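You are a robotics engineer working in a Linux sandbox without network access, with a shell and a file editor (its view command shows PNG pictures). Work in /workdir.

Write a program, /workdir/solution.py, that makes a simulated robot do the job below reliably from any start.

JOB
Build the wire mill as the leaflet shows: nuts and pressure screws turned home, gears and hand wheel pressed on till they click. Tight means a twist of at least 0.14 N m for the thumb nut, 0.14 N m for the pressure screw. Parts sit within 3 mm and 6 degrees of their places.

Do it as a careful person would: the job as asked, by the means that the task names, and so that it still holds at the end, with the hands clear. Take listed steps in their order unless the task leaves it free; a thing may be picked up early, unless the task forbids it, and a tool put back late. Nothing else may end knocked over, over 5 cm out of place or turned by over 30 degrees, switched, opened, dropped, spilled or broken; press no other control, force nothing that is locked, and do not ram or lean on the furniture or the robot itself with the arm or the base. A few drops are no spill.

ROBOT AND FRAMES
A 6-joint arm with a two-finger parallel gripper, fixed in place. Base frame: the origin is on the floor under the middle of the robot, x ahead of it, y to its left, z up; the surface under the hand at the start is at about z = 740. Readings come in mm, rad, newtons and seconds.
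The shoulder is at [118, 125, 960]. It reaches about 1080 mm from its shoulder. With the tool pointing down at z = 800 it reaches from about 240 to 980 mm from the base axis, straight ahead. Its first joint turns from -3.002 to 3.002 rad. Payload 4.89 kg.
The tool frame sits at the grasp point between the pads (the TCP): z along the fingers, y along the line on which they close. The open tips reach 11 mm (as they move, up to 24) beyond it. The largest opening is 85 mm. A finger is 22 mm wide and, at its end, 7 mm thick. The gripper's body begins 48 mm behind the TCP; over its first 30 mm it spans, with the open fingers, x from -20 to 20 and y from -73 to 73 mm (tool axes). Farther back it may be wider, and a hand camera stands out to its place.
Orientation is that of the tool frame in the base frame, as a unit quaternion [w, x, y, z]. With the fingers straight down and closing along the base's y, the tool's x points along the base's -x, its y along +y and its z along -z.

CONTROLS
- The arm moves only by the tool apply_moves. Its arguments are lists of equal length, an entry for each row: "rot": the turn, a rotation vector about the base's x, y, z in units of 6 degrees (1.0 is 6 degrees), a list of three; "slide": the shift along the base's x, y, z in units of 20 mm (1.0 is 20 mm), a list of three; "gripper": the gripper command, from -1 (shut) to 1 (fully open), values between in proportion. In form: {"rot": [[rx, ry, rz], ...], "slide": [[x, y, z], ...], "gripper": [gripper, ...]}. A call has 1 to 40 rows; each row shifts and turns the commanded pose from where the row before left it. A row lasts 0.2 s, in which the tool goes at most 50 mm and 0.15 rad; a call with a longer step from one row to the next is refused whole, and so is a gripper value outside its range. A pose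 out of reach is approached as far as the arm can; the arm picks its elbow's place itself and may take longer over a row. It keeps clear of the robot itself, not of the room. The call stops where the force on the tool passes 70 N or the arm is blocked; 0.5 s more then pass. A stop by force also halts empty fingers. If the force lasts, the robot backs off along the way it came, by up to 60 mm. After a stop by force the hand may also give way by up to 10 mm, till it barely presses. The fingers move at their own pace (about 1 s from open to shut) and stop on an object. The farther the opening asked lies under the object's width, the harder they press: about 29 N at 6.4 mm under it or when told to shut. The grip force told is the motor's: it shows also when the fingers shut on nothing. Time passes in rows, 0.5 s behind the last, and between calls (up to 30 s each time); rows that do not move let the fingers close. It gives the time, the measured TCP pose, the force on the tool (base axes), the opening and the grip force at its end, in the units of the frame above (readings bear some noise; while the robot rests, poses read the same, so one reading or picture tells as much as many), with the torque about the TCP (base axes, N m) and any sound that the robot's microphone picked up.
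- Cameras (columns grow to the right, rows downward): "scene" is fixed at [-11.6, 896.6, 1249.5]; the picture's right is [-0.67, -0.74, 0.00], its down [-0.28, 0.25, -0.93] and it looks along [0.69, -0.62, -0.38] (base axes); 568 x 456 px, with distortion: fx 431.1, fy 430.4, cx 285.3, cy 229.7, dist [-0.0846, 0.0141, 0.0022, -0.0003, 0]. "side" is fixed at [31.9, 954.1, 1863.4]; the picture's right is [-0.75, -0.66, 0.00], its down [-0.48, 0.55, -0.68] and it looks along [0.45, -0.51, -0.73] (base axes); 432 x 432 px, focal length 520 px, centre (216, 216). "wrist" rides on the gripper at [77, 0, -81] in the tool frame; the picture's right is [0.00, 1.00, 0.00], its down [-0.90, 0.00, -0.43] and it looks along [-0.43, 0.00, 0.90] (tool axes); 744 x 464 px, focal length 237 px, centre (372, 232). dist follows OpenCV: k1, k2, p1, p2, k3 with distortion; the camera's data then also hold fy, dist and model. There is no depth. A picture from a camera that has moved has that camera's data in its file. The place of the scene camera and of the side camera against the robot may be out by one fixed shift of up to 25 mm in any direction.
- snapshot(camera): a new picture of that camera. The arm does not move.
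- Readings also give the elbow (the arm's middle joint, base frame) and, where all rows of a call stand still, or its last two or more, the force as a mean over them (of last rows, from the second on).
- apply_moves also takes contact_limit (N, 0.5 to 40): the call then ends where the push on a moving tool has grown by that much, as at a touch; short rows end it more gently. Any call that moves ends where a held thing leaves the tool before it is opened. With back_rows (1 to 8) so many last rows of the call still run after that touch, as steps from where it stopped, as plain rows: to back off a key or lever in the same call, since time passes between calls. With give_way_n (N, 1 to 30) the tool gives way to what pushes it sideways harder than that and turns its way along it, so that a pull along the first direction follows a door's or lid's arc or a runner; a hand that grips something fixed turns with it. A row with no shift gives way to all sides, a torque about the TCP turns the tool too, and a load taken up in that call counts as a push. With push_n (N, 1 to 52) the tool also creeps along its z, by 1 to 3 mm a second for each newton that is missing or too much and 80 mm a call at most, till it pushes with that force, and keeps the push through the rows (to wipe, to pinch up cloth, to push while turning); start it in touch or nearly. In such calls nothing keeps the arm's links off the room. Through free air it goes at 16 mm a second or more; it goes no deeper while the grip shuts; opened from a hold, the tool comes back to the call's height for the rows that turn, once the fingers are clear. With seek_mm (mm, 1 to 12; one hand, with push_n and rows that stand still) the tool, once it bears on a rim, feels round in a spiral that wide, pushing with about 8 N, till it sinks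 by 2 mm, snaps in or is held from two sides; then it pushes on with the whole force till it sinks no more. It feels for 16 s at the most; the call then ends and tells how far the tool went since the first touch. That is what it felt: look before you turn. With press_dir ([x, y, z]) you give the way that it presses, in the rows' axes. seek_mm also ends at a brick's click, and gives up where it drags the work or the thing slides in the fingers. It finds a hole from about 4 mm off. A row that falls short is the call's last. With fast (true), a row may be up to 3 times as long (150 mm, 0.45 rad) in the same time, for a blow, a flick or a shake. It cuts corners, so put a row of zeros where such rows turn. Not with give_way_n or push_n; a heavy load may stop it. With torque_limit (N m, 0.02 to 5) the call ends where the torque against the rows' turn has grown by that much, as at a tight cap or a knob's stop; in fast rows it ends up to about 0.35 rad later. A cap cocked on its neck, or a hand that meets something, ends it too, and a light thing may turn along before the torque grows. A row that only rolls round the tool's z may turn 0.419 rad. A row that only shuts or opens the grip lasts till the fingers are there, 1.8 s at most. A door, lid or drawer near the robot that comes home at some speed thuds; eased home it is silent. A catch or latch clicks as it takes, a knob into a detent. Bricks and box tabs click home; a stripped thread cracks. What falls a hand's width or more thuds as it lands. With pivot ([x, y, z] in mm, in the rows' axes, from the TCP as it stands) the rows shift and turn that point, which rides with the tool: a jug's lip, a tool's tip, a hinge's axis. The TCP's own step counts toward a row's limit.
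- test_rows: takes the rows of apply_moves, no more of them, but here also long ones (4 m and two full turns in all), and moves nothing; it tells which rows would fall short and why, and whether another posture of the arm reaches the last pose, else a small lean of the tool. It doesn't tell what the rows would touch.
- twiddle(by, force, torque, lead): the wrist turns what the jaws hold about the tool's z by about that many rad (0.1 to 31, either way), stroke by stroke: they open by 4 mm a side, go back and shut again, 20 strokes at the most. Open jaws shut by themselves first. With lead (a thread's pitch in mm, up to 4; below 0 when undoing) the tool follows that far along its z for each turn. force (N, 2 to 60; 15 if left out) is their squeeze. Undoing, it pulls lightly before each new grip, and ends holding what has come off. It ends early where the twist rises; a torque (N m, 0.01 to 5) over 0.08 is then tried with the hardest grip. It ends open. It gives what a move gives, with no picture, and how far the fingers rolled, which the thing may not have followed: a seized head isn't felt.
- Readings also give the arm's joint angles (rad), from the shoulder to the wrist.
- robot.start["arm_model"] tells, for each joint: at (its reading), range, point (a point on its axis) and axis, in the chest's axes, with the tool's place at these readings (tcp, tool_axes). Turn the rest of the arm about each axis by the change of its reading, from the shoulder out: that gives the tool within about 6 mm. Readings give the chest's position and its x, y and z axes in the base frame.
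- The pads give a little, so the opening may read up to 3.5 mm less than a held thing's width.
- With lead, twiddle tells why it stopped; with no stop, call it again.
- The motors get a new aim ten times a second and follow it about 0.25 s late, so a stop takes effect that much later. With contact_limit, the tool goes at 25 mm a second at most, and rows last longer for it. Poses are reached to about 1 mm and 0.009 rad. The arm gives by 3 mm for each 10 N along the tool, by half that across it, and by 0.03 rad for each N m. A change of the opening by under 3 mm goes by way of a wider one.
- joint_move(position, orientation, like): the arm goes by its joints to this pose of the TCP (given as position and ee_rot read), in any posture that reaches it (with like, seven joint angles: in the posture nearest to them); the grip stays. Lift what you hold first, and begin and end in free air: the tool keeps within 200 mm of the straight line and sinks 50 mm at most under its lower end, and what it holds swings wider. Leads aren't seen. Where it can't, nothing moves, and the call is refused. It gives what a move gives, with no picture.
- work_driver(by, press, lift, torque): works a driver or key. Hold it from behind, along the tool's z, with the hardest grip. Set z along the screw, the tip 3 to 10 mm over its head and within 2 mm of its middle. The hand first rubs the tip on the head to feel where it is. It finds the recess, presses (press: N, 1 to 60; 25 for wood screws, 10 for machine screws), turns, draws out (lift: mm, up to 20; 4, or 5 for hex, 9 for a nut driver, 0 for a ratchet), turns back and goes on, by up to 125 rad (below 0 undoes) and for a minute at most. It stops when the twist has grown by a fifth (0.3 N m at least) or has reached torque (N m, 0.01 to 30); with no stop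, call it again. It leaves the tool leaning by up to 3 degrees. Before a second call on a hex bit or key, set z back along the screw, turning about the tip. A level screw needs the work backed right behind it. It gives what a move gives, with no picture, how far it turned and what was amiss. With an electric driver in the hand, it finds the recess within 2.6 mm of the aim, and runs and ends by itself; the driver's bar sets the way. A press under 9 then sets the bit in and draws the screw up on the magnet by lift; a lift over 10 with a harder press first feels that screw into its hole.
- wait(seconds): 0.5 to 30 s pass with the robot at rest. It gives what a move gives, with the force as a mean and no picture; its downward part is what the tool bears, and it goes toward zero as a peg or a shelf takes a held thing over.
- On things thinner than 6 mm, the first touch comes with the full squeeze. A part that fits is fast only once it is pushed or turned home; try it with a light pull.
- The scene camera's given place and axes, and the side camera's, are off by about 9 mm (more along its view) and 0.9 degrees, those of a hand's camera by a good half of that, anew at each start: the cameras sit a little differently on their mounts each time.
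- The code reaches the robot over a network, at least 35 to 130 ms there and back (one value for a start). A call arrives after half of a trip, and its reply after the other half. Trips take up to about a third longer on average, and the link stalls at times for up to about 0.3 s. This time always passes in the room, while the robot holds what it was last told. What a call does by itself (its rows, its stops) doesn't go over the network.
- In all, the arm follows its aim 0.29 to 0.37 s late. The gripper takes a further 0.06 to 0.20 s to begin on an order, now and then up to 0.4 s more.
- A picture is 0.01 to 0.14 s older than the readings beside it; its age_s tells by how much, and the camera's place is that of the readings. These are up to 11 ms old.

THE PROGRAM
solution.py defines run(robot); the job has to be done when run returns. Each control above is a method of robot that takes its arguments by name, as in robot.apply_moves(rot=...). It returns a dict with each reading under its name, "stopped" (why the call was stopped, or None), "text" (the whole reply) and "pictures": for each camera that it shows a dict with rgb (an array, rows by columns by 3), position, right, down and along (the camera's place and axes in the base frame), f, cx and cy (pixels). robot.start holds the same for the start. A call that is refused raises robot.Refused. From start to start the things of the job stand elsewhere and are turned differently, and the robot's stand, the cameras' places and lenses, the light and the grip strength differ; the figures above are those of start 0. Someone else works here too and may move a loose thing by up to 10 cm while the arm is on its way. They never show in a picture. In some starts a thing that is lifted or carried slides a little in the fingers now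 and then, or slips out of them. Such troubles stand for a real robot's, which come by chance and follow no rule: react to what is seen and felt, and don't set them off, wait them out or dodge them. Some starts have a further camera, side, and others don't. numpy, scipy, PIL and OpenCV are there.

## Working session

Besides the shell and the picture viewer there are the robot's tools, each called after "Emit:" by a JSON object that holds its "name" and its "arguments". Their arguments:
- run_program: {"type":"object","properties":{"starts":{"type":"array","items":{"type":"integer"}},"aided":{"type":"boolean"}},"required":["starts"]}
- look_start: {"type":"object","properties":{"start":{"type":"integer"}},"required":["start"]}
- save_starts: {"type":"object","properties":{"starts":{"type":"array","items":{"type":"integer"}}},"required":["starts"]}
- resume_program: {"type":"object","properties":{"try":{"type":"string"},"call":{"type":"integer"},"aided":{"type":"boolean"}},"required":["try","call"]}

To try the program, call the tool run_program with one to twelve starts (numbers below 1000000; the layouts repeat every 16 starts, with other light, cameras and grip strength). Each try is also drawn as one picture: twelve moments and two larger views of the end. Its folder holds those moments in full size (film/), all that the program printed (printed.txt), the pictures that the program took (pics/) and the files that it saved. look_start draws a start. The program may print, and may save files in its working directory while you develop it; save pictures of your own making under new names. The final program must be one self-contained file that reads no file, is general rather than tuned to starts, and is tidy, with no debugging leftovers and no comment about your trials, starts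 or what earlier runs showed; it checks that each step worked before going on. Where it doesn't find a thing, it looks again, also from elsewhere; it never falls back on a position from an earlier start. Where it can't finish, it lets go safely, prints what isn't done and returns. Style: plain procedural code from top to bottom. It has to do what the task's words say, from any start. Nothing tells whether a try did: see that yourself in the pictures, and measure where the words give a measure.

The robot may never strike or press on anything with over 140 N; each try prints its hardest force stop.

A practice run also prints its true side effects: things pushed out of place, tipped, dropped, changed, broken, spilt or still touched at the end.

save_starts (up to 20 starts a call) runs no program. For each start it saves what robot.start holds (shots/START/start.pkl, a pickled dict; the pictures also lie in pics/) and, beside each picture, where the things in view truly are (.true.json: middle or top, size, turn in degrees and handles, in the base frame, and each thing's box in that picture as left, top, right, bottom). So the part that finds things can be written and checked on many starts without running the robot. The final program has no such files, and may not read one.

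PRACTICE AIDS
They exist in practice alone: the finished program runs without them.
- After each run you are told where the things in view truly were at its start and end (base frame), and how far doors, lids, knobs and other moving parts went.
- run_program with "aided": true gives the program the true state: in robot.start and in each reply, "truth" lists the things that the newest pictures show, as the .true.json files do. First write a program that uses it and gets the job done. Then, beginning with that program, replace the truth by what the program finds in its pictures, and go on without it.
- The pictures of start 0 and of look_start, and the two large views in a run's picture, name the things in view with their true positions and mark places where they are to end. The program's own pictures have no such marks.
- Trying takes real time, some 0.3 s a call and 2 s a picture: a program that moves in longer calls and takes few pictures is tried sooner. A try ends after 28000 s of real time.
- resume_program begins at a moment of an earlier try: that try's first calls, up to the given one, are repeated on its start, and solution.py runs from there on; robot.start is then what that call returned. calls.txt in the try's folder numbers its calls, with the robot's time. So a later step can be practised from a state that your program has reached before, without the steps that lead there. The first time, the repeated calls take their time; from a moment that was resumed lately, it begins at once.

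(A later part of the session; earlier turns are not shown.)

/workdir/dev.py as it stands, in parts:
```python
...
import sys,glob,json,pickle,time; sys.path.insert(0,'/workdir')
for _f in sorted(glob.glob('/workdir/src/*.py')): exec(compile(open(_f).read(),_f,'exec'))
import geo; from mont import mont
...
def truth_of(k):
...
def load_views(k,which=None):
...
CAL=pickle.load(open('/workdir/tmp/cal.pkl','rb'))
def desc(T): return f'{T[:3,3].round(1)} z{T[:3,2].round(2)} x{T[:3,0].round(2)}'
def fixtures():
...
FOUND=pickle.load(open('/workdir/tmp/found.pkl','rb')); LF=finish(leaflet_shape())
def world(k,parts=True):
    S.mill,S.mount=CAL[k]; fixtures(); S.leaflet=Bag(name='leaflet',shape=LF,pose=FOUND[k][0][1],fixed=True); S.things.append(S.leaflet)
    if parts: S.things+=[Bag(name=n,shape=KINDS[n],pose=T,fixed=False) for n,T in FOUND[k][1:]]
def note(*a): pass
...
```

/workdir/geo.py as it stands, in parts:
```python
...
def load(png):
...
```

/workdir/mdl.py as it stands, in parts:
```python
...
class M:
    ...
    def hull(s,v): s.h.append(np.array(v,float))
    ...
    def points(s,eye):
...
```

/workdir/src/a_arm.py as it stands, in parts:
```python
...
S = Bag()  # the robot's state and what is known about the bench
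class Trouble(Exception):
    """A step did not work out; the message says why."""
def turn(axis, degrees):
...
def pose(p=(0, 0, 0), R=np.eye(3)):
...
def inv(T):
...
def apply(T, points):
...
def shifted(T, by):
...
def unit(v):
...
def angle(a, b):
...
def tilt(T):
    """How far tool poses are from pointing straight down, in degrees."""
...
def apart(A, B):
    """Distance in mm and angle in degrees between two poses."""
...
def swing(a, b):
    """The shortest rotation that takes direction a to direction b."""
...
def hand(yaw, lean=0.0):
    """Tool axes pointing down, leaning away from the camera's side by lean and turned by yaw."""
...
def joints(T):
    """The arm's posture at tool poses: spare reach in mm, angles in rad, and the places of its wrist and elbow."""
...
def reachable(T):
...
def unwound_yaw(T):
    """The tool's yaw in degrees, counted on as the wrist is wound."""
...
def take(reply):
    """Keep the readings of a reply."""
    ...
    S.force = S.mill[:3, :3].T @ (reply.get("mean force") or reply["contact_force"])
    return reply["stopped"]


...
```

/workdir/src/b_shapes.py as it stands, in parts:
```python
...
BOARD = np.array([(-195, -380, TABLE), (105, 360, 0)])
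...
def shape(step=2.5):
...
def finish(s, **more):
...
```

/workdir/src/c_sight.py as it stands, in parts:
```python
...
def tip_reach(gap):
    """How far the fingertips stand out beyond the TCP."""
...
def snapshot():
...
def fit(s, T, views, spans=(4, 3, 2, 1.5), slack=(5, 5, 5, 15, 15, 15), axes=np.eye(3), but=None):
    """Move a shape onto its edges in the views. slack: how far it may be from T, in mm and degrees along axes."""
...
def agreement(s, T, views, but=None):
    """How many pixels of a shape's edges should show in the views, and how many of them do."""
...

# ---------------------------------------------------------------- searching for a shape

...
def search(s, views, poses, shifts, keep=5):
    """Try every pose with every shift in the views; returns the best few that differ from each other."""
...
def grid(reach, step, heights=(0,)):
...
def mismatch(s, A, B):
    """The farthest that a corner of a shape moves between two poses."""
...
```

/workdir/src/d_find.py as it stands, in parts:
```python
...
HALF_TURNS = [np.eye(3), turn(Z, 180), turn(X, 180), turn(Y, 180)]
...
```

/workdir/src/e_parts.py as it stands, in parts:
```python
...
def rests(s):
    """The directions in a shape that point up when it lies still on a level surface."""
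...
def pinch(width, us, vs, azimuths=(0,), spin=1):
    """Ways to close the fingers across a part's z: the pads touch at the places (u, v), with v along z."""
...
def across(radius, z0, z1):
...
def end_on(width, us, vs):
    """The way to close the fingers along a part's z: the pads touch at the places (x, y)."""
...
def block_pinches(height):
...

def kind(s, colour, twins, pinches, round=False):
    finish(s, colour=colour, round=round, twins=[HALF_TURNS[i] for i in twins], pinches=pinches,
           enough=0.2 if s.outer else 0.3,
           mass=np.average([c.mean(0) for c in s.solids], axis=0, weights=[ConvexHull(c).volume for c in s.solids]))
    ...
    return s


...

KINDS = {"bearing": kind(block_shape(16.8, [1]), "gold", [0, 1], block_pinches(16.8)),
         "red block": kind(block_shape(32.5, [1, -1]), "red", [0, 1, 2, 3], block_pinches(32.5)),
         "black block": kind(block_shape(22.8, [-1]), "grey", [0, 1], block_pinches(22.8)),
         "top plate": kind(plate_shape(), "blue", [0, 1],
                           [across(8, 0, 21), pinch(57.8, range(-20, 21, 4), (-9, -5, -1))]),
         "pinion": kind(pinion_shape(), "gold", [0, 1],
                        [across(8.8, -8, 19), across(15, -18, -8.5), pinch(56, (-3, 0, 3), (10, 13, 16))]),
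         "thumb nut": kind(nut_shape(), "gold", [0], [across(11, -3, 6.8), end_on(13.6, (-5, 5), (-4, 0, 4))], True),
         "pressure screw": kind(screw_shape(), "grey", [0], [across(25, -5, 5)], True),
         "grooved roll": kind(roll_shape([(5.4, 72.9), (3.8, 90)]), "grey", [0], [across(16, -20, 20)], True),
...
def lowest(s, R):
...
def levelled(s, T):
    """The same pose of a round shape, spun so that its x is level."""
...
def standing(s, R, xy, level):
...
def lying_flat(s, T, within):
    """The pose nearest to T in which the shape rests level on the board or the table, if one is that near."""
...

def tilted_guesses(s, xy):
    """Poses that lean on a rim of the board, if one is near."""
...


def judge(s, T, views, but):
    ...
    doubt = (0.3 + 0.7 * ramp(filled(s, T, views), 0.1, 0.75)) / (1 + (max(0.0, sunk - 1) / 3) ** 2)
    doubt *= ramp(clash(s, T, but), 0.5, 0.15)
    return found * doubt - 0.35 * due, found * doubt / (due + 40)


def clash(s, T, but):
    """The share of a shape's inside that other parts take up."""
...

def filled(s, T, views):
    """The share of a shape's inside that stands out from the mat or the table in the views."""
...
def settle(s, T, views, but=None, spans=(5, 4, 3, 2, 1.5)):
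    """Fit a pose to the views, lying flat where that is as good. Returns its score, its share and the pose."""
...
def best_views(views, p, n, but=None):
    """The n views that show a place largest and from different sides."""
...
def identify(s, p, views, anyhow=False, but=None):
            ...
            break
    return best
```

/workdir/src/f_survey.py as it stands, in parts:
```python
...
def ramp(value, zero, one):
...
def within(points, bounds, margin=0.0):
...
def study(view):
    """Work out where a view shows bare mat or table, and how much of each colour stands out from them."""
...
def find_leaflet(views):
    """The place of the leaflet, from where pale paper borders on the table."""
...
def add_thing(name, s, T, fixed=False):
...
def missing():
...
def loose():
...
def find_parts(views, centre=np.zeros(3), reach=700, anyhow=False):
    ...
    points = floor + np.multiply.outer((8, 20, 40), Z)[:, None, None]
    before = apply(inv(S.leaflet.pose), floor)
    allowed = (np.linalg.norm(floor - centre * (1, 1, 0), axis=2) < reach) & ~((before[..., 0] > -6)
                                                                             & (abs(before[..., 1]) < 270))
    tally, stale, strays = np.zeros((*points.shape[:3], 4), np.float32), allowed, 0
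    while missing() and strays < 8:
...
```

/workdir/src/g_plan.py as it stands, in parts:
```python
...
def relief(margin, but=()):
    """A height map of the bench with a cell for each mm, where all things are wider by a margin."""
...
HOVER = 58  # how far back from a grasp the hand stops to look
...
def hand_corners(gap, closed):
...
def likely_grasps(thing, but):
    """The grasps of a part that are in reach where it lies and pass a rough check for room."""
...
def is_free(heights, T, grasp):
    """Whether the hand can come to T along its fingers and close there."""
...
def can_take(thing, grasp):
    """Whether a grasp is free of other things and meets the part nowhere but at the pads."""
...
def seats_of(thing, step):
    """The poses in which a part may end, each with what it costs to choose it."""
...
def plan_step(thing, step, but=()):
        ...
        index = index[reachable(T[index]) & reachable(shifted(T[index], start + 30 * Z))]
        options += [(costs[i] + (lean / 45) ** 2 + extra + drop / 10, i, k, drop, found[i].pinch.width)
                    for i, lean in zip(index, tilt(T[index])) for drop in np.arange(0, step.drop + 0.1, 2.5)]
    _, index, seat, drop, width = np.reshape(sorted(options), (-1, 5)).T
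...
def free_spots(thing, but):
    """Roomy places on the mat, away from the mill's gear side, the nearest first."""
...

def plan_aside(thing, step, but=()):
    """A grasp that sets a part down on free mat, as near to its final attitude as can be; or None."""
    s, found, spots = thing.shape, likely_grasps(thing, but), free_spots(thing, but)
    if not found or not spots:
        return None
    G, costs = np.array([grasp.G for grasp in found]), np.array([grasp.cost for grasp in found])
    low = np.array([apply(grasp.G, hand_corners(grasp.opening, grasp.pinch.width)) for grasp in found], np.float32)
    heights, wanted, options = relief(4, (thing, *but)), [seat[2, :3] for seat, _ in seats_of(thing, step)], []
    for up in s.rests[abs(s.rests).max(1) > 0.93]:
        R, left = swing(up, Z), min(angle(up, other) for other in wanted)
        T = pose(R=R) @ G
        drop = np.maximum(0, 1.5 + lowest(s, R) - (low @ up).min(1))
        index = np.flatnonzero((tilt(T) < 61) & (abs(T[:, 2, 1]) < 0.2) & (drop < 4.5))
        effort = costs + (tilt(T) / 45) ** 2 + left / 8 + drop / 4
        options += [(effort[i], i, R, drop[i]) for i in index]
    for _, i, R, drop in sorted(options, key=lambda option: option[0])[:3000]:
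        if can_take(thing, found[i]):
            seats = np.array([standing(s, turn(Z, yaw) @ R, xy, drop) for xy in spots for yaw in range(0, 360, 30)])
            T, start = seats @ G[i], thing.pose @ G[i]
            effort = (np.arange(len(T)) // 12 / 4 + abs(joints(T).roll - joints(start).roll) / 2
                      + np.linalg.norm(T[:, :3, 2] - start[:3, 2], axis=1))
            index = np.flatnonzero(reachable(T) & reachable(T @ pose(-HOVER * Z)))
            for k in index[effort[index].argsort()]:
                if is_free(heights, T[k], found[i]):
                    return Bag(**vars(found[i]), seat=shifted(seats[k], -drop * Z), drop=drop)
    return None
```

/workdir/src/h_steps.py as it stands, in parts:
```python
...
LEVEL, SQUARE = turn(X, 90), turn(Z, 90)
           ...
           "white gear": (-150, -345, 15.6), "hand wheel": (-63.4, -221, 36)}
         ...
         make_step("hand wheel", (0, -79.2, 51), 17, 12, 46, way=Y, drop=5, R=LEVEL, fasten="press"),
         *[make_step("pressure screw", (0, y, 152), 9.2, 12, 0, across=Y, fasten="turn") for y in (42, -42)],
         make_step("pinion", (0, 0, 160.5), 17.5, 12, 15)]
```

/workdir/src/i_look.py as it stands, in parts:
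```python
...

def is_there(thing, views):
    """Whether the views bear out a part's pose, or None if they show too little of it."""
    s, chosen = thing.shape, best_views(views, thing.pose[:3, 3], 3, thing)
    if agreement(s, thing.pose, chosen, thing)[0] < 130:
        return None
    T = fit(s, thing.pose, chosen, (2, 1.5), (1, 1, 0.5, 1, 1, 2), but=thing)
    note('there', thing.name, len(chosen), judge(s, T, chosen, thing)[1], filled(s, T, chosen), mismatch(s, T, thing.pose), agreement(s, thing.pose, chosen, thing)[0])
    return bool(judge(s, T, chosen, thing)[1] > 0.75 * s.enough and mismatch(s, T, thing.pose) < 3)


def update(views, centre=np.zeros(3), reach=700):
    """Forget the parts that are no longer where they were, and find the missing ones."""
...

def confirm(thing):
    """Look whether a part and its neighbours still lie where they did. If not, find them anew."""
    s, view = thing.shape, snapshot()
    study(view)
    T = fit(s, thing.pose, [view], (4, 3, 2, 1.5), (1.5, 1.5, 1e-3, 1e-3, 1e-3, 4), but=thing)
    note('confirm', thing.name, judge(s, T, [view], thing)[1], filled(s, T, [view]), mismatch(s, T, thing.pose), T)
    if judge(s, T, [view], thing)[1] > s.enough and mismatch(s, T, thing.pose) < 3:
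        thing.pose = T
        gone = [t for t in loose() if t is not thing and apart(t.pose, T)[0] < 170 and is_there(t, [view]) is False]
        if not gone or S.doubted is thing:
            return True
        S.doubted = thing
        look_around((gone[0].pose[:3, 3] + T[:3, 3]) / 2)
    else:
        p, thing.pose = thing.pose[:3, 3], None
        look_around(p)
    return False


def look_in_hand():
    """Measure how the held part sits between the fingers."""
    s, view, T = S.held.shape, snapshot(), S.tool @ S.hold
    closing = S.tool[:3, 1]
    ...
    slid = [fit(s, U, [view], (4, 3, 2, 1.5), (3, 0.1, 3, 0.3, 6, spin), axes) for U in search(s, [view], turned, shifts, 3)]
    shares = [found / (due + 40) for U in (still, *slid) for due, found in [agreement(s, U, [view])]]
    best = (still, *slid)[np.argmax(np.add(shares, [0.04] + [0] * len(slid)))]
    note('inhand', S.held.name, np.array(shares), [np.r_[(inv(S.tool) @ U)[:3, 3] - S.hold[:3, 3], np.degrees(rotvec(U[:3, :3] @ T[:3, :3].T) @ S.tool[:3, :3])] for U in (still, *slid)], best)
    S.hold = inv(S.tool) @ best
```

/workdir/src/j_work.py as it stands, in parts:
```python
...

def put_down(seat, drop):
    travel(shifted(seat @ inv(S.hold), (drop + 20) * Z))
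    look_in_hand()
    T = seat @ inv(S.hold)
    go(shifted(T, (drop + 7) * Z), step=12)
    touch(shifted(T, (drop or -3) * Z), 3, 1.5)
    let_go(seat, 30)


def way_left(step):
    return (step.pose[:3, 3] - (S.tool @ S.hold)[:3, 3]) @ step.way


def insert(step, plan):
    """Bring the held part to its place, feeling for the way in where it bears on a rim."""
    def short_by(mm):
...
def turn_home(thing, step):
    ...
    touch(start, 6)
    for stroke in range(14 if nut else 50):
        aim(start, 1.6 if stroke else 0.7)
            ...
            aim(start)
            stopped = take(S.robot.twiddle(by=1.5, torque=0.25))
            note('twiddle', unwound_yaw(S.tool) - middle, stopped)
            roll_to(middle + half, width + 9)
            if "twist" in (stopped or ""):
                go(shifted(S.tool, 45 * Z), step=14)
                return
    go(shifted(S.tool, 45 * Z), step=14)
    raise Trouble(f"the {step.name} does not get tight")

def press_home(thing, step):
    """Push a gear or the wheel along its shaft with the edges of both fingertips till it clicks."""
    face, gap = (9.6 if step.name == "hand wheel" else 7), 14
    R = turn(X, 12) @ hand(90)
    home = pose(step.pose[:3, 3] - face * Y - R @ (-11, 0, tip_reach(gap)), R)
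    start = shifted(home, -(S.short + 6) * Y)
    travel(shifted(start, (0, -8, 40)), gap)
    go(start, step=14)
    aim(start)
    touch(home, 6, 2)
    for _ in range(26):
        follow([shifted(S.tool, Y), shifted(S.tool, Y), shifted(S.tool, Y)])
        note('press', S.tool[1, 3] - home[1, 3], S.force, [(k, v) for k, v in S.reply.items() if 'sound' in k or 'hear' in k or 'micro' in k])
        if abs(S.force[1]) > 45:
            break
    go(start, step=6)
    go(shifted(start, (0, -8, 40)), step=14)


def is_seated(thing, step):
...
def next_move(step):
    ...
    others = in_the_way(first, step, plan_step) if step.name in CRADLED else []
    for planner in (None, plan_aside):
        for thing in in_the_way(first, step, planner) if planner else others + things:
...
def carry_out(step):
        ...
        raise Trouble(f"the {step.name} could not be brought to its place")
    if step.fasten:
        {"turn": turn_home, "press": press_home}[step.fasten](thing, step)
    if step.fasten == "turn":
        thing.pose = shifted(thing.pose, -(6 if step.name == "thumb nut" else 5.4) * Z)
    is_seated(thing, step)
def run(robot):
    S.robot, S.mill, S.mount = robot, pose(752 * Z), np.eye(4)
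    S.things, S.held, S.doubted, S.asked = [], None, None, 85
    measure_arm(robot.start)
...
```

```bash
cd /workdir && cat > ed.py <<'E'
def sub(f,a,b,n=1):
    f='/workdir/src/'+f+'.py'; t=open(f).read(); assert t.count(a)>=1,(f,a); assert n==0 or t.count(a)==n,(f,a,t.count(a)); open(f,'w').write(t.replace(a,b))
def fn(f,name,new):
    """replace a whole top-level function"""
    import re
    f='/workdir/src/'+f+'.py'; t=open(f).read(); i=t.index(f'def {name}('); m=re.search(r'\n\n\n(?=\S)',t[i:]); j=i+m.start()+1 if m else len(t)
    open(f,'w').write(t[:i]+new.strip('\n')+'\n'+t[j:])
E
python - <<'E'
from ed import *
sub('a_arm','''    return reply["stopped"]''','''    S.heard += reply.get("heard") or ""
    return reply["stopped"]''')
sub('j_work','S.things, S.held, S.doubted, S.asked = [], None, None, 85','S.things, S.held, S.doubted, S.asked, S.heard = [], None, None, 85, ""')
# look-alikes
sub('e_parts','def kind(s, colour, twins, pinches, round=False):\n    finish(s, colour=colour, round=round, twins=[HALF_TURNS[i] for i in twins], pinches=pinches,\n           enough=0.2 if s.outer else 0.3,',
'def kind(s, colour, twins, pinches, round=False, flip=None):\n    """A sort of part. Turned over about the height flip, it looks almost the same."""\n    finish(s, colour=colour, round=round, twins=[HALF_TURNS[i] for i in twins], pinches=pinches,\n           enough=0.2 if s.outer else 0.3, flips=[] if flip is None else [pose(2 * flip * Z, turn(X, 180))],')
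sub('e_parts','block_pinches(16.8))','block_pinches(16.8), flip=0)')
sub('e_parts','block_pinches(22.8))','block_pinches(22.8), flip=0)')
sub('e_parts','"gold", [0], [across(11, -3, 6.8), end_on(13.6, (-5, 5), (-4, 0, 4))], True),','"gold", [0],\n                           [across(11, -3, 6.8), end_on(13.6, (-5, 5), (-4, 0, 4))], True, flip=1.9),')
sub('e_parts','''            break
    return best
''','''            break
    flipped = [settle(s, standing(s, T[:3, :3], T[:2, 3], best[2][2, 3] + lowest(s, best[2][:3, :3])), views, but)
               for T in [best[2] @ F for F in s.flips]]
    return max([best, *flipped], key=lambda result: result[0])
''')
sub('e_parts','''    doubt *= ramp(clash(s, T, but), 0.5, 0.15)
''','''    on_leaflet = (apply(inv(S.leaflet.pose), points) + (0, 214, 0) > 0).all(1) & (abs(points[:, 1]) < 270)
    doubt *= ramp(clash(s, T, but), 0.5, 0.15) * ramp(on_leaflet.mean(), 0.6, 0.3)
''')
sub('e_parts','''    on_leaflet = (apply(inv(S.leaflet.pose), points) + (0, 214, 0) > 0).all(1) & (abs(points[:, 1]) < 270)
    doubt *= ramp(clash(s, T, but), 0.5, 0.15) * ramp(on_leaflet.mean(), 0.6, 0.3)
''','''    doubt *= ramp(clash(s, T, but), 0.5, 0.15) * ramp(behind_leaflet(points, 0).mean(), 0.6, 0.3)
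''')
sub('e_parts','def clash(','''def behind_leaflet(points, margin):
    p = apply(inv(S.leaflet.pose), points)
    return (p[..., 0] > -margin) & (abs(p[..., 1]) < 214 + 9 * margin)


def clash(''')
sub('f_survey','''    before = apply(inv(S.leaflet.pose), floor)
    allowed = (np.linalg.norm(floor - centre * (1, 1, 0), axis=2) < reach) & ~((before[..., 0] > -6)
                                                                             & (abs(before[..., 1]) < 270))
''','''    allowed = (np.linalg.norm(floor - centre * (1, 1, 0), axis=2) < reach) & ~behind_leaflet(floor, 6)
''')
sub('c_sight','''# ---------------------------------------------------------------- searching''','''def shares(s, poses, views, but=None):
    """The share of a shape's edges that shows at each of some rival poses; what is hidden counts against a pose."""
    due, found = np.transpose([agreement(s, T, views, but) for T in poses])
    return (found + 0.3 * (due.max() - due)) / (due.max() + 40) * (found > 0.1 * due.max())


# ---------------------------------------------------------------- searching''')
fn('i_look','is_there','''
def is_there(thing, views):
    """Whether the views bear out a part's pose, or None if they show too little of it."""
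    s, chosen = thing.shape, best_views(views, thing.pose[:3, 3], 3, thing)
    if agreement(s, thing.pose, chosen, thing)[0] < 130:
        return None
    T = fit(s, thing.pose, chosen, (2, 1.5), (1, 1, 0.5, 1, 1, 2), but=thing)
    share = shares(s, [T], chosen, thing)[0] + 0.1 * filled(s, T, chosen)
    note('there', thing.name, len(chosen), share, filled(s, T, chosen), mismatch(s, T, thing.pose), agreement(s, thing.pose, chosen, thing)[0])
    return bool(share > 1.1 * s.enough and mismatch(s, T, thing.pose) < 3)
''')
fn('i_look','confirm','''
def confirm(thing):
    """Look whether a part and its neighbours still lie where they did. If not, find them anew."""
    s, view, was = thing.shape, snapshot(), thing.pose
    study(view)
    turned = [pose(was[:3, 3], turn(Z, a) @ was[:3, :3]) for a in range(-30, 31, 10)]
    fitted = [fit(s, T, [view], (4, 3, 2, 1.5), (1.5, 1.5, 1e-3, 1e-3, 1e-3, 4), but=thing)
              for T in (was, *search(s, [view], turned, grid(15, 1.5), 1), *[was @ F for F in s.flips])]
    own, *rivals = shares(s, fitted, [view], thing)
    again = S.doubted is not None and mismatch(s, S.doubted, was) < 2.5
    note('confirm', thing.name, own, np.array(rivals), filled(s, fitted[0], [view]), mismatch(s, fitted[0], was), again, fitted[0])
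    if own < max((0.6 if again else 1.25) * s.enough, max(rivals) - (0.2 if again else 0.04)):
        S.doubted, thing.pose = was, None
        look_around(was[:3, 3])
        return False
    thing.pose = fitted[0]
    gone = [t for t in loose() if t is not thing and apart(t.pose, was)[0] < 170 and is_there(t, [view]) is False]
    S.doubted = was if gone and not again else None
    if S.doubted is not None:
        look_around((gone[0].pose[:3, 3] + was[:3, 3]) / 2)
    return S.doubted is None
''')
sub('i_look','''    shares = [found / (due + 40) for U in (still, *slid) for due, found in [agreement(s, U, [view])]]
    best = (still, *slid)[np.argmax(np.add(shares, [0.04] + [0] * len(slid)))]
    note('inhand', S.held.name, np.array(shares),''','''    best = (still, *slid)[np.argmax(shares(s, [still, *slid], [view]) + np.r_[0.06, np.zeros(len(slid))])]
    note('inhand', S.held.name, shares(s, [still, *slid], [view]),''')
sub('g_plan','''        options += [(costs[i] + (lean / 45) ** 2 + extra + drop / 10, i, k, drop, found[i].pinch.width)
                    for i, lean in zip(index, tilt(T[index])) for drop in np.arange(0, step.drop + 0.1, 2.5)]''',
'''        effort = costs + extra + (tilt(T) / 45) ** 2 + 3 * np.maximum(0, T[:, :3, 0] @ step.way)
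        options += [(effort[i] + drop / 10, i, k, drop, found[i].pinch.width)
                    for i in index for drop in np.arange(0, step.drop + 0.1, 2.5)]''')
fn('g_plan','plan_aside','''
def plan_aside(thing, step, but=()):
    """A grasp that sets a part down on free mat, as near to its final attitude as can be; or None.
    A squat part may be let go on an edge, from where it tips the rest of the way."""
    s, found, spots = thing.shape, likely_grasps(thing, but), free_spots(thing, but)
    if not found or not spots:
        return None
    G, costs = np.array([grasp.G for grasp in found]), np.array([grasp.cost for grasp in found])
    low = np.array([apply(grasp.G, hand_corners(grasp.opening, grasp.pinch.width)) for grasp in found], np.float32)
    heights, wanted, options = relief(4, (thing, *but)), [seat[2, :3] for seat, _ in seats_of(thing, step)], []
    for rest, edge in product(s.rests[abs(s.rests).max(1) > 0.93], (0, 22, -22) if s.radius < 36 else [0]):
        top = min(wanted, key=lambda other: angle(rest, other))
        up = Rotation.from_rotvec(np.radians(edge) * G[:, :3, 1]).apply(rest)
        lean = np.degrees(np.arccos(np.clip(-np.sum(G[:, :3, 2] * up, 1), -1, 1)))
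        drop = np.maximum(0, 1.5 + (up @ s.hull.T).min(1) - np.einsum("nij,nj->ni", low, up).min(1))
        effort = costs + (lean / 45) ** 2 + angle(rest, top) / 8 + drop / 4 + abs(edge) / 50
        index = np.flatnonzero((lean < 56) & (abs(G[:, :3, 1] @ rest) < 0.2) & (drop < 4.5))
        options += [(effort[i], i, up[i], np.cross(rest, np.cross(top, rest)), drop[i]) for i in index]
    for _, i, up, top, drop in sorted(options, key=lambda option: option[0])[:3000]:
        if can_take(thing, found[i]):
            seats = np.array([standing(s, turn(Z, yaw) @ swing(up, Z), xy, drop)
                              for xy in spots for yaw in range(0, 360, 30)])
            T, start = seats @ G[i], thing.pose @ G[i]
            outward = unit(seats[:, :3, 3] - apply(inv(S.mill), S.arm.base)) * (1, 1, 0)
            effort = (np.arange(len(T)) // 12 / 4 + abs(joints(T).roll - joints(start).roll) / 2
                      + np.linalg.norm(T[:, :3, 2] - start[:3, 2], axis=1)
                      + 6 * np.sum(seats[:, :3, :3] @ top * outward, axis=1))
            index = np.flatnonzero(reachable(T) & reachable(T @ pose(-HOVER * Z)))
            for k in index[effort[index].argsort()]:
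                if is_free(heights, T[k], found[i]):
                    return Bag(**vars(found[i]), seat=shifted(seats[k], -drop * Z), drop=drop)
    return None
''')
sub('e_parts','def tilted_guesses(','''def tipped(s, T):
    """The pose in which a shape comes to rest when it is let go at T on the mat."""
    flat, pivot = lying_flat(s, T, np.inf), s.hull[(s.hull @ T[2, :3]).argmin()]
    return levelled(s, shifted(flat, (apply(T, pivot) - apply(flat, pivot)) * (1, 1, 0)))


def tilted_guesses(''')
sub('h_steps','9.2, 12, 0, across=Y','9.2, 12, 38, across=Y')
sub('h_steps','17.5, 12, 15)]','17.5, 12, 30)]')
fn('j_work','put_down','''
def put_down(seat, drop):
    """Set the held part down as seat says, or let go of it from drop mm above that."""
    s, planned = S.held.shape, seat @ inv(S.hold)
    travel(shifted(planned, (drop + 20) * Z))
    look_in_hand()
    if tilt(seat @ inv(S.hold)) > max(30, tilt(planned) + 3):
        seat = standing(s, (planned @ S.hold)[:3, :3], seat[:2, 3], seat[2, 3] + lowest(s, seat[:3, :3]))
    go(shifted(seat @ inv(S.hold), (drop + 7) * Z), step=12)
    touch(shifted(seat @ inv(S.hold), (drop or -3) * Z), 3, 1.2)
    let_go(tipped(s, seat) if within(seat[:3, 3], BOARD, -15) else seat, 30)
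''')
fn('j_work','press_home','''
def press_home(thing, step):
    """Push a gear or the wheel along its shaft with the edges of both fingertips till it clicks."""
    face, gap = (9.6 if step.name == "hand wheel" else 7), 14
    R = turn(X, 12) @ hand(90)
    home = pose(step.pose[:3, 3] - face * Y - R @ (-11, 0, tip_reach(gap)), R)
    start = shifted(home, -(S.short + 6) * Y)
    travel(shifted(start, (0, -8, 40)), gap)
    go(start, step=14)
    aim(start)
    for limit in (7, 10, 14, 14):
        if "snap" not in S.heard:
            met = touch(shifted(home, 3 * Y), limit, 1)
            note('press', limit, met, S.tool[:3, 3] - home[:3, 3], S.force, S.heard)
    go(start, step=6)
    go(shifted(start, (0, -8, 40)), step=14)
    if "snap" not in S.heard:
        raise Trouble(f"the {step.name} does not click")
''')
sub('j_work','''            stopped = take(S.robot.twiddle(by=1.5, torque=0.25))
            note('twiddle', unwound_yaw(S.tool) - middle, stopped)
            roll_to(middle + half, width + 9)
            if "twist" in (stopped or ""):
                go(shifted(S.tool, 45 * Z), step=14)
                return
''','''            for torque in (0.22, 0.175):
                stopped = take(S.robot.twiddle(by=0.9, torque=torque))
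                note('twiddle', torque, unwound_yaw(S.tool) - middle, stopped)
                S.asked = width + 9
                if "rose" in (stopped or ""):
                    go(shifted(S.tool, 45 * Z), step=14)
                    return
            roll_to(middle + half, width + 9)
''')
sub('j_work','range(14 if nut else 50)','range(12 if nut else 36)')
sub('j_work','''            insert(step, plan)
''','''            S.heard = ""
            insert(step, plan)
            if step.fasten == "press" and not plan.drop:
                touch(shifted(S.tool, (way_left(step) + 3) * Y), 7, 1)
                note('pushed', way_left(step), S.heard)
''')
sub('j_work','''    if step.fasten:
        {"turn": turn_home, "press": press_home}[step.fasten](thing, step)
    if step.fasten == "turn":
''','''    if step.fasten == "press" and "snap" not in S.heard:
        press_home(thing, step)
    if step.fasten == "turn":
        turn_home(thing, step)
''')
E
cat >> dev.py <<'E'
S.heard=''; S.held=None; S.doubted=None
E
sed -i 's/^def world(k,parts=True):/def world(k,parts=True):/; s/shape=KINDS\[n\],pose=T,fixed=False)/shape=KINDS[n],pose=levelled(KINDS[n],T),fixed=False,built=False)/; s/pose=FOUND\[k\]\[0\]\[1\],fixed=True)/pose=FOUND[k][0][1],fixed=True,built=False)/' dev.py
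cat > tmp/t12.py <<'E'
exec(open('/workdir/dev.py').read())
O=[];L=[]; OLD=pickle.load(open('tmp/poses.pkl','rb')); OUT={}
for k in map(int,sys.argv[2:]):
    S.mill,S.mount=CAL[k]; V=load_views(k,range(15)); fixtures(); t=time.time()
    for v in V[5:]: study(v)
    S.leaflet=Bag(name='leaflet',shape=LF,pose=find_leaflet(V[5:]),fixed=True,built=False); S.things.append(S.leaflet)
    for s in STEPS: add_thing(s.name, KINDS[s.name], pose(CRADLED[s.name], LEVEL) if s.name in CRADLED else None)
    msg=''
    def note(*a):
        global msg
        if a[0]=='there': msg+=f'{a[3]:.2f} '
    update(V); tr=[(t['name'],apply(inv(S.mill),t['centre']),t['tilt']) for t in truth_of(k)]; bad=''
    for th in loose():
        c=apply(th.pose,(th.shape.hull.min(0)+th.shape.hull.max(0))/2); n,p,tl=min([x for x in tr if x[0].split()[-1]==th.name.split()[-1]],key=lambda x:np.linalg.norm(x[1]-c)); e=np.linalg.norm(p-c)
        if e>2 and not(th.name=='pressure screw' and e>30): bad+=f' [{th.name} {e:.1f} tilt {tl} {desc(th.pose)}]'
    print(k,f'{time.time()-t:.0f}s',msg,'missing',[t.name for t in missing()],bad,flush=True)
    OUT[k]=[(th.name,th.pose) for th in S.things if not th.fixed or th.name=='leaflet']
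pickle.dump(OUT,open(f'tmp/found_{sys.argv[1]}.pkl','wb'))
E
(python tmp/t12.py a 0 1 2 3 4 5 6 7 > tmp/a.txt 2>&1 &  python tmp/t12.py b 8 9 10 11 12 13 14 15 > tmp/b.txt 2>&1; wait); cat tmp/a.txt tmp/b.txt
```

```text
0 53s 0.56 0.62 0.58 0.55 0.72  missing [] 
1 24s 0.52 0.62 0.60 0.58 0.73  missing [] 
2 32s 0.57 0.64 0.57 0.55 0.73  missing [] 
3 39s 0.57 0.64 0.62 0.54 0.75  missing [] 
4 29s 0.59 0.67 0.62 0.55 0.74  missing [] 
5 37s 0.65 0.69 0.62 0.58 0.77  missing [] 
6 37s 0.62 0.70 0.59 0.60 0.75  missing [] 
7 36s 0.63 0.70 0.62 0.59 0.75  missing [] 
8 36s 0.49 0.56 0.53 0.53 0.68  missing [] 
9 37s 0.70 0.76 0.61 0.57 0.74  missing []  [thumb nut 574.2 tilt 90 [ -42.1 -419.3    2.8] z[-1.    0.05 -0.02] x[-0.05 -1.    0.  ]]
10 34s 0.58 0.69 0.62 0.58 0.73  missing [] 
11 32s 0.51 0.59 0.56 0.52 0.70  missing [] 
12 35s 0.60 0.64 0.59 0.58 0.79  missing [] 
13 43s 0.41 0.47 0.52 0.54 0.64  missing [] 
14 30s 0.55 0.63 0.63 0.56 0.73  missing [] 
15 28s 0.56 0.69 0.60 0.55 0.73  missing [] 
```

```bash
cd /workdir && wc -l src/*.py && cat src/0_head.py src/a_arm.py
```

```text
   11 src/0_head.py
  161 src/a_arm.py
  222 src/b_shapes.py
  267 src/c_sight.py
   41 src/d_find.py
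  221 src/e_parts.py
  154 src/f_survey.py
  239 src/g_plan.py
   26 src/h_steps.py
  209 src/i_look.py
  257 src/j_work.py
 1808 total
"""Builds the wire mill from its parts, as the leaflet shows."""
from functools import cache
from itertools import combinations, product
from types import SimpleNamespace as Bag

import cv2
import numpy as np
from scipy.linalg import block_diag
from scipy.optimize import least_squares
from scipy.spatial import ConvexHull
from scipy.spatial.transform import Rotation

# ---------------------------------------------------------------- poses
# Poses are 4x4 matrices in mm. Once the mill is found, all of them are in the mill's frame: the origin is
# under the middle of the mill on the mat, x points away from the robot and y runs along the rolls.

X, Y, Z = np.eye(3)
DOWN = np.diag([-1.0, 1.0, -1.0])
S = Bag()  # the robot's state and what is known about the bench


class Trouble(Exception):
    """A step did not work out; the message says why."""


def turn(axis, degrees):
    return Rotation.from_rotvec(np.asarray(axis, float) * np.radians(degrees)).as_matrix()


def rotvec(R):
    return Rotation.from_matrix(R).as_rotvec()


def pose(p=(0, 0, 0), R=np.eye(3)):
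    T = np.eye(4)
    T[:3, :3], T[:3, 3] = R, p
    return T


def inv(T):
    return pose(-T[:3, :3].T @ T[:3, 3], T[:3, :3].T)


def apply(T, points):
    return np.asarray(points, float) @ T[:3, :3].T + T[:3, 3]


def shifted(T, by):
    return pose(by) @ T


def unit(v):
    return v / (np.linalg.norm(v, axis=-1, keepdims=True) + 1e-12)


def angle(a, b):
    return np.degrees(np.arccos(np.clip(unit(a) @ unit(b), -1, 1)))


def tilt(T):
    """How far tool poses are from pointing straight down, in degrees."""
    return np.degrees(np.arccos(np.clip(-T[..., 2, 2], -1, 1)))


def apart(A, B):
    """Distance in mm and angle in degrees between two poses."""
    return np.linalg.norm(A[:3, 3] - B[:3, 3]), np.degrees(np.linalg.norm(rotvec(A[:3, :3] @ B[:3, :3].T)))


def swing(a, b):
    """The shortest rotation that takes direction a to direction b."""
    axis = np.cross(a, b)
    if np.linalg.norm(axis) < 1e-9:
        axis = np.cross(a, [0.6, 0.48, 0.64])
    return turn(unit(axis), angle(a, b))


def hand(yaw, lean=0.0):
    """Tool axes pointing down, leaning away from the camera's side by lean and turned by yaw."""
    return turn(Z, yaw) @ turn(Y, -lean) @ DOWN


# ---------------------------------------------------------------- the arm

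def measure_arm(start):
    model = start["arm_model"]
    point, axis = np.array(model["point"]), np.array(model["axis"])

    def link(i, j):
        return np.linalg.norm(np.cross(point[j] - point[i], axis[1]))

    S.arm = Bag(base=point[0] + start["chest position"], side=(point[6] - point[0]) @ axis[1],
                stretch=link(1, 3) + link(3, 4), wrist=(point[6] - point[5]) @ -axis[5],
                tool=np.linalg.norm(point[6] - model["tcp"]) + (point[6] - point[5]) @ axis[6],
                roll=model["range"][6][1])


def joints(T):
    """The arm's posture at tool poses: spare reach in mm, angles in rad, and the places of its wrist and elbow."""
    T = S.mill @ T
    x, z = T[..., :3, 0], T[..., :3, 2]
    c = T[..., :3, 3] - S.arm.tool * z - S.arm.base
    base = np.arctan2(c[..., 1], c[..., 0]) - np.arcsin(np.minimum(1, S.arm.side / np.hypot(c[..., 0], c[..., 1])))
    n = np.stack([-np.sin(base), np.cos(base), 0 * base], axis=-1)
    e = unit(np.cross(z, n))
    end = c - S.arm.side * n - S.arm.wrist * e
    spare = S.arm.stretch - np.linalg.norm(end, axis=-1)
    rise = np.sqrt(np.maximum(0, spare * (2 * S.arm.stretch - spare)))[..., None] / 2
    return Bag(spare=spare, base=base, bend=np.arccos(np.clip(np.sum(z * n, -1), -1, 1)),
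               roll=np.arctan2(np.sum(np.cross(-e, x) * z, -1), np.sum(-e * x, -1)),
               chain=[c, c - S.arm.wrist * e, end, end / 2 + rise * np.cross(unit(end), n)])


def reachable(T):
    j = joints(T)
    return (j.spare > 10) & (j.spare < 600) & (abs(j.bend - np.pi / 2) < 1.15) & (abs(j.roll) < S.arm.roll - 0.15)


def unwound_yaw(T):
    """The tool's yaw in degrees, counted on as the wrist is wound."""
    j, R = joints(T), swing(T[:3, 2], -Z) @ T[:3, :3]
    near = np.degrees(j.base - j.roll - np.arctan2(S.mill[1, 0], S.mill[0, 0]))
    return near + (np.degrees(np.arctan2(-R[0, 1], R[1, 1])) - near + 180) % 360 - 180


def between(A, B, step, degrees):
    """Poses from A on to B: a straight line, with the wrist turning the way that its range allows."""
    a, b = unwound_yaw(A), unwound_yaw(B)
    la, lb = rotvec(swing(-Z, A[:3, 2])), rotvec(swing(-Z, B[:3, 2]))
    spin = np.hypot(b - a, np.degrees(np.linalg.norm(lb - la)))
    n = int(max(1, np.ceil(apart(A, B)[0] / step), np.ceil(spin / degrees)))
    return [pose(A[:3, 3] + u * (B[:3, 3] - A[:3, 3]),
                 Rotation.from_rotvec(la + u * (lb - la)).as_matrix() @ hand(a + u * (b - a)))
            for u in np.arange(1, n + 1) / n]


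def take(reply):
    """Keep the readings of a reply."""
    w, x, y, z = reply["ee_rot"]
    S.reply, S.gap = reply, reply["finger_gap"]
    S.tool = inv(S.mill) @ pose(reply["position"], Rotation.from_quat([x, y, z, w]).as_matrix())
    S.force = S.mill[:3, :3].T @ (reply.get("mean force") or reply["contact_force"])
    S.heard += reply.get("heard") or ""
    return reply["stopped"]


def follow(poses, gaps=None, **options):
    """Run one row for each pose, starting from the measured one. Returns why it stopped early, or None."""
    gaps = [S.asked] * len(poses) if gaps is None else gaps
    R, chain = S.mill[:3, :3], [S.tool] + list(poses)
    slide = [(R @ (B[:3, 3] - A[:3, 3]) / 20).round(6).tolist() for A, B in zip(chain, poses)]
    rot = [(R @ rotvec(B[:3, :3] @ A[:3, :3].T) / np.radians(6)).round(6).tolist() for A, B in zip(chain, poses)]
    gripper = [float(np.clip(gap / 42.5 - 1, -1, 1)) for gap in gaps]
    S.asked = gaps[-1]
    for i in range(0, len(poses), 40):
        rows = slice(i, i + 40)
        stopped = take(S.robot.apply_moves(slide=slide[rows], rot=rot[rows], gripper=gripper[rows], **options))
        if stopped:
            return stopped
    return None


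def move(*goals, step=42.0, degrees=7.5, **options):
    """Go through the given poses in straight lines."""
    poses = []
    for A, B in zip([S.tool] + list(goals), goals):
        poses += between(A, B, step, degrees)
    return follow(poses, **options)


def grip(gap):
    follow([S.tool], [gap])
```

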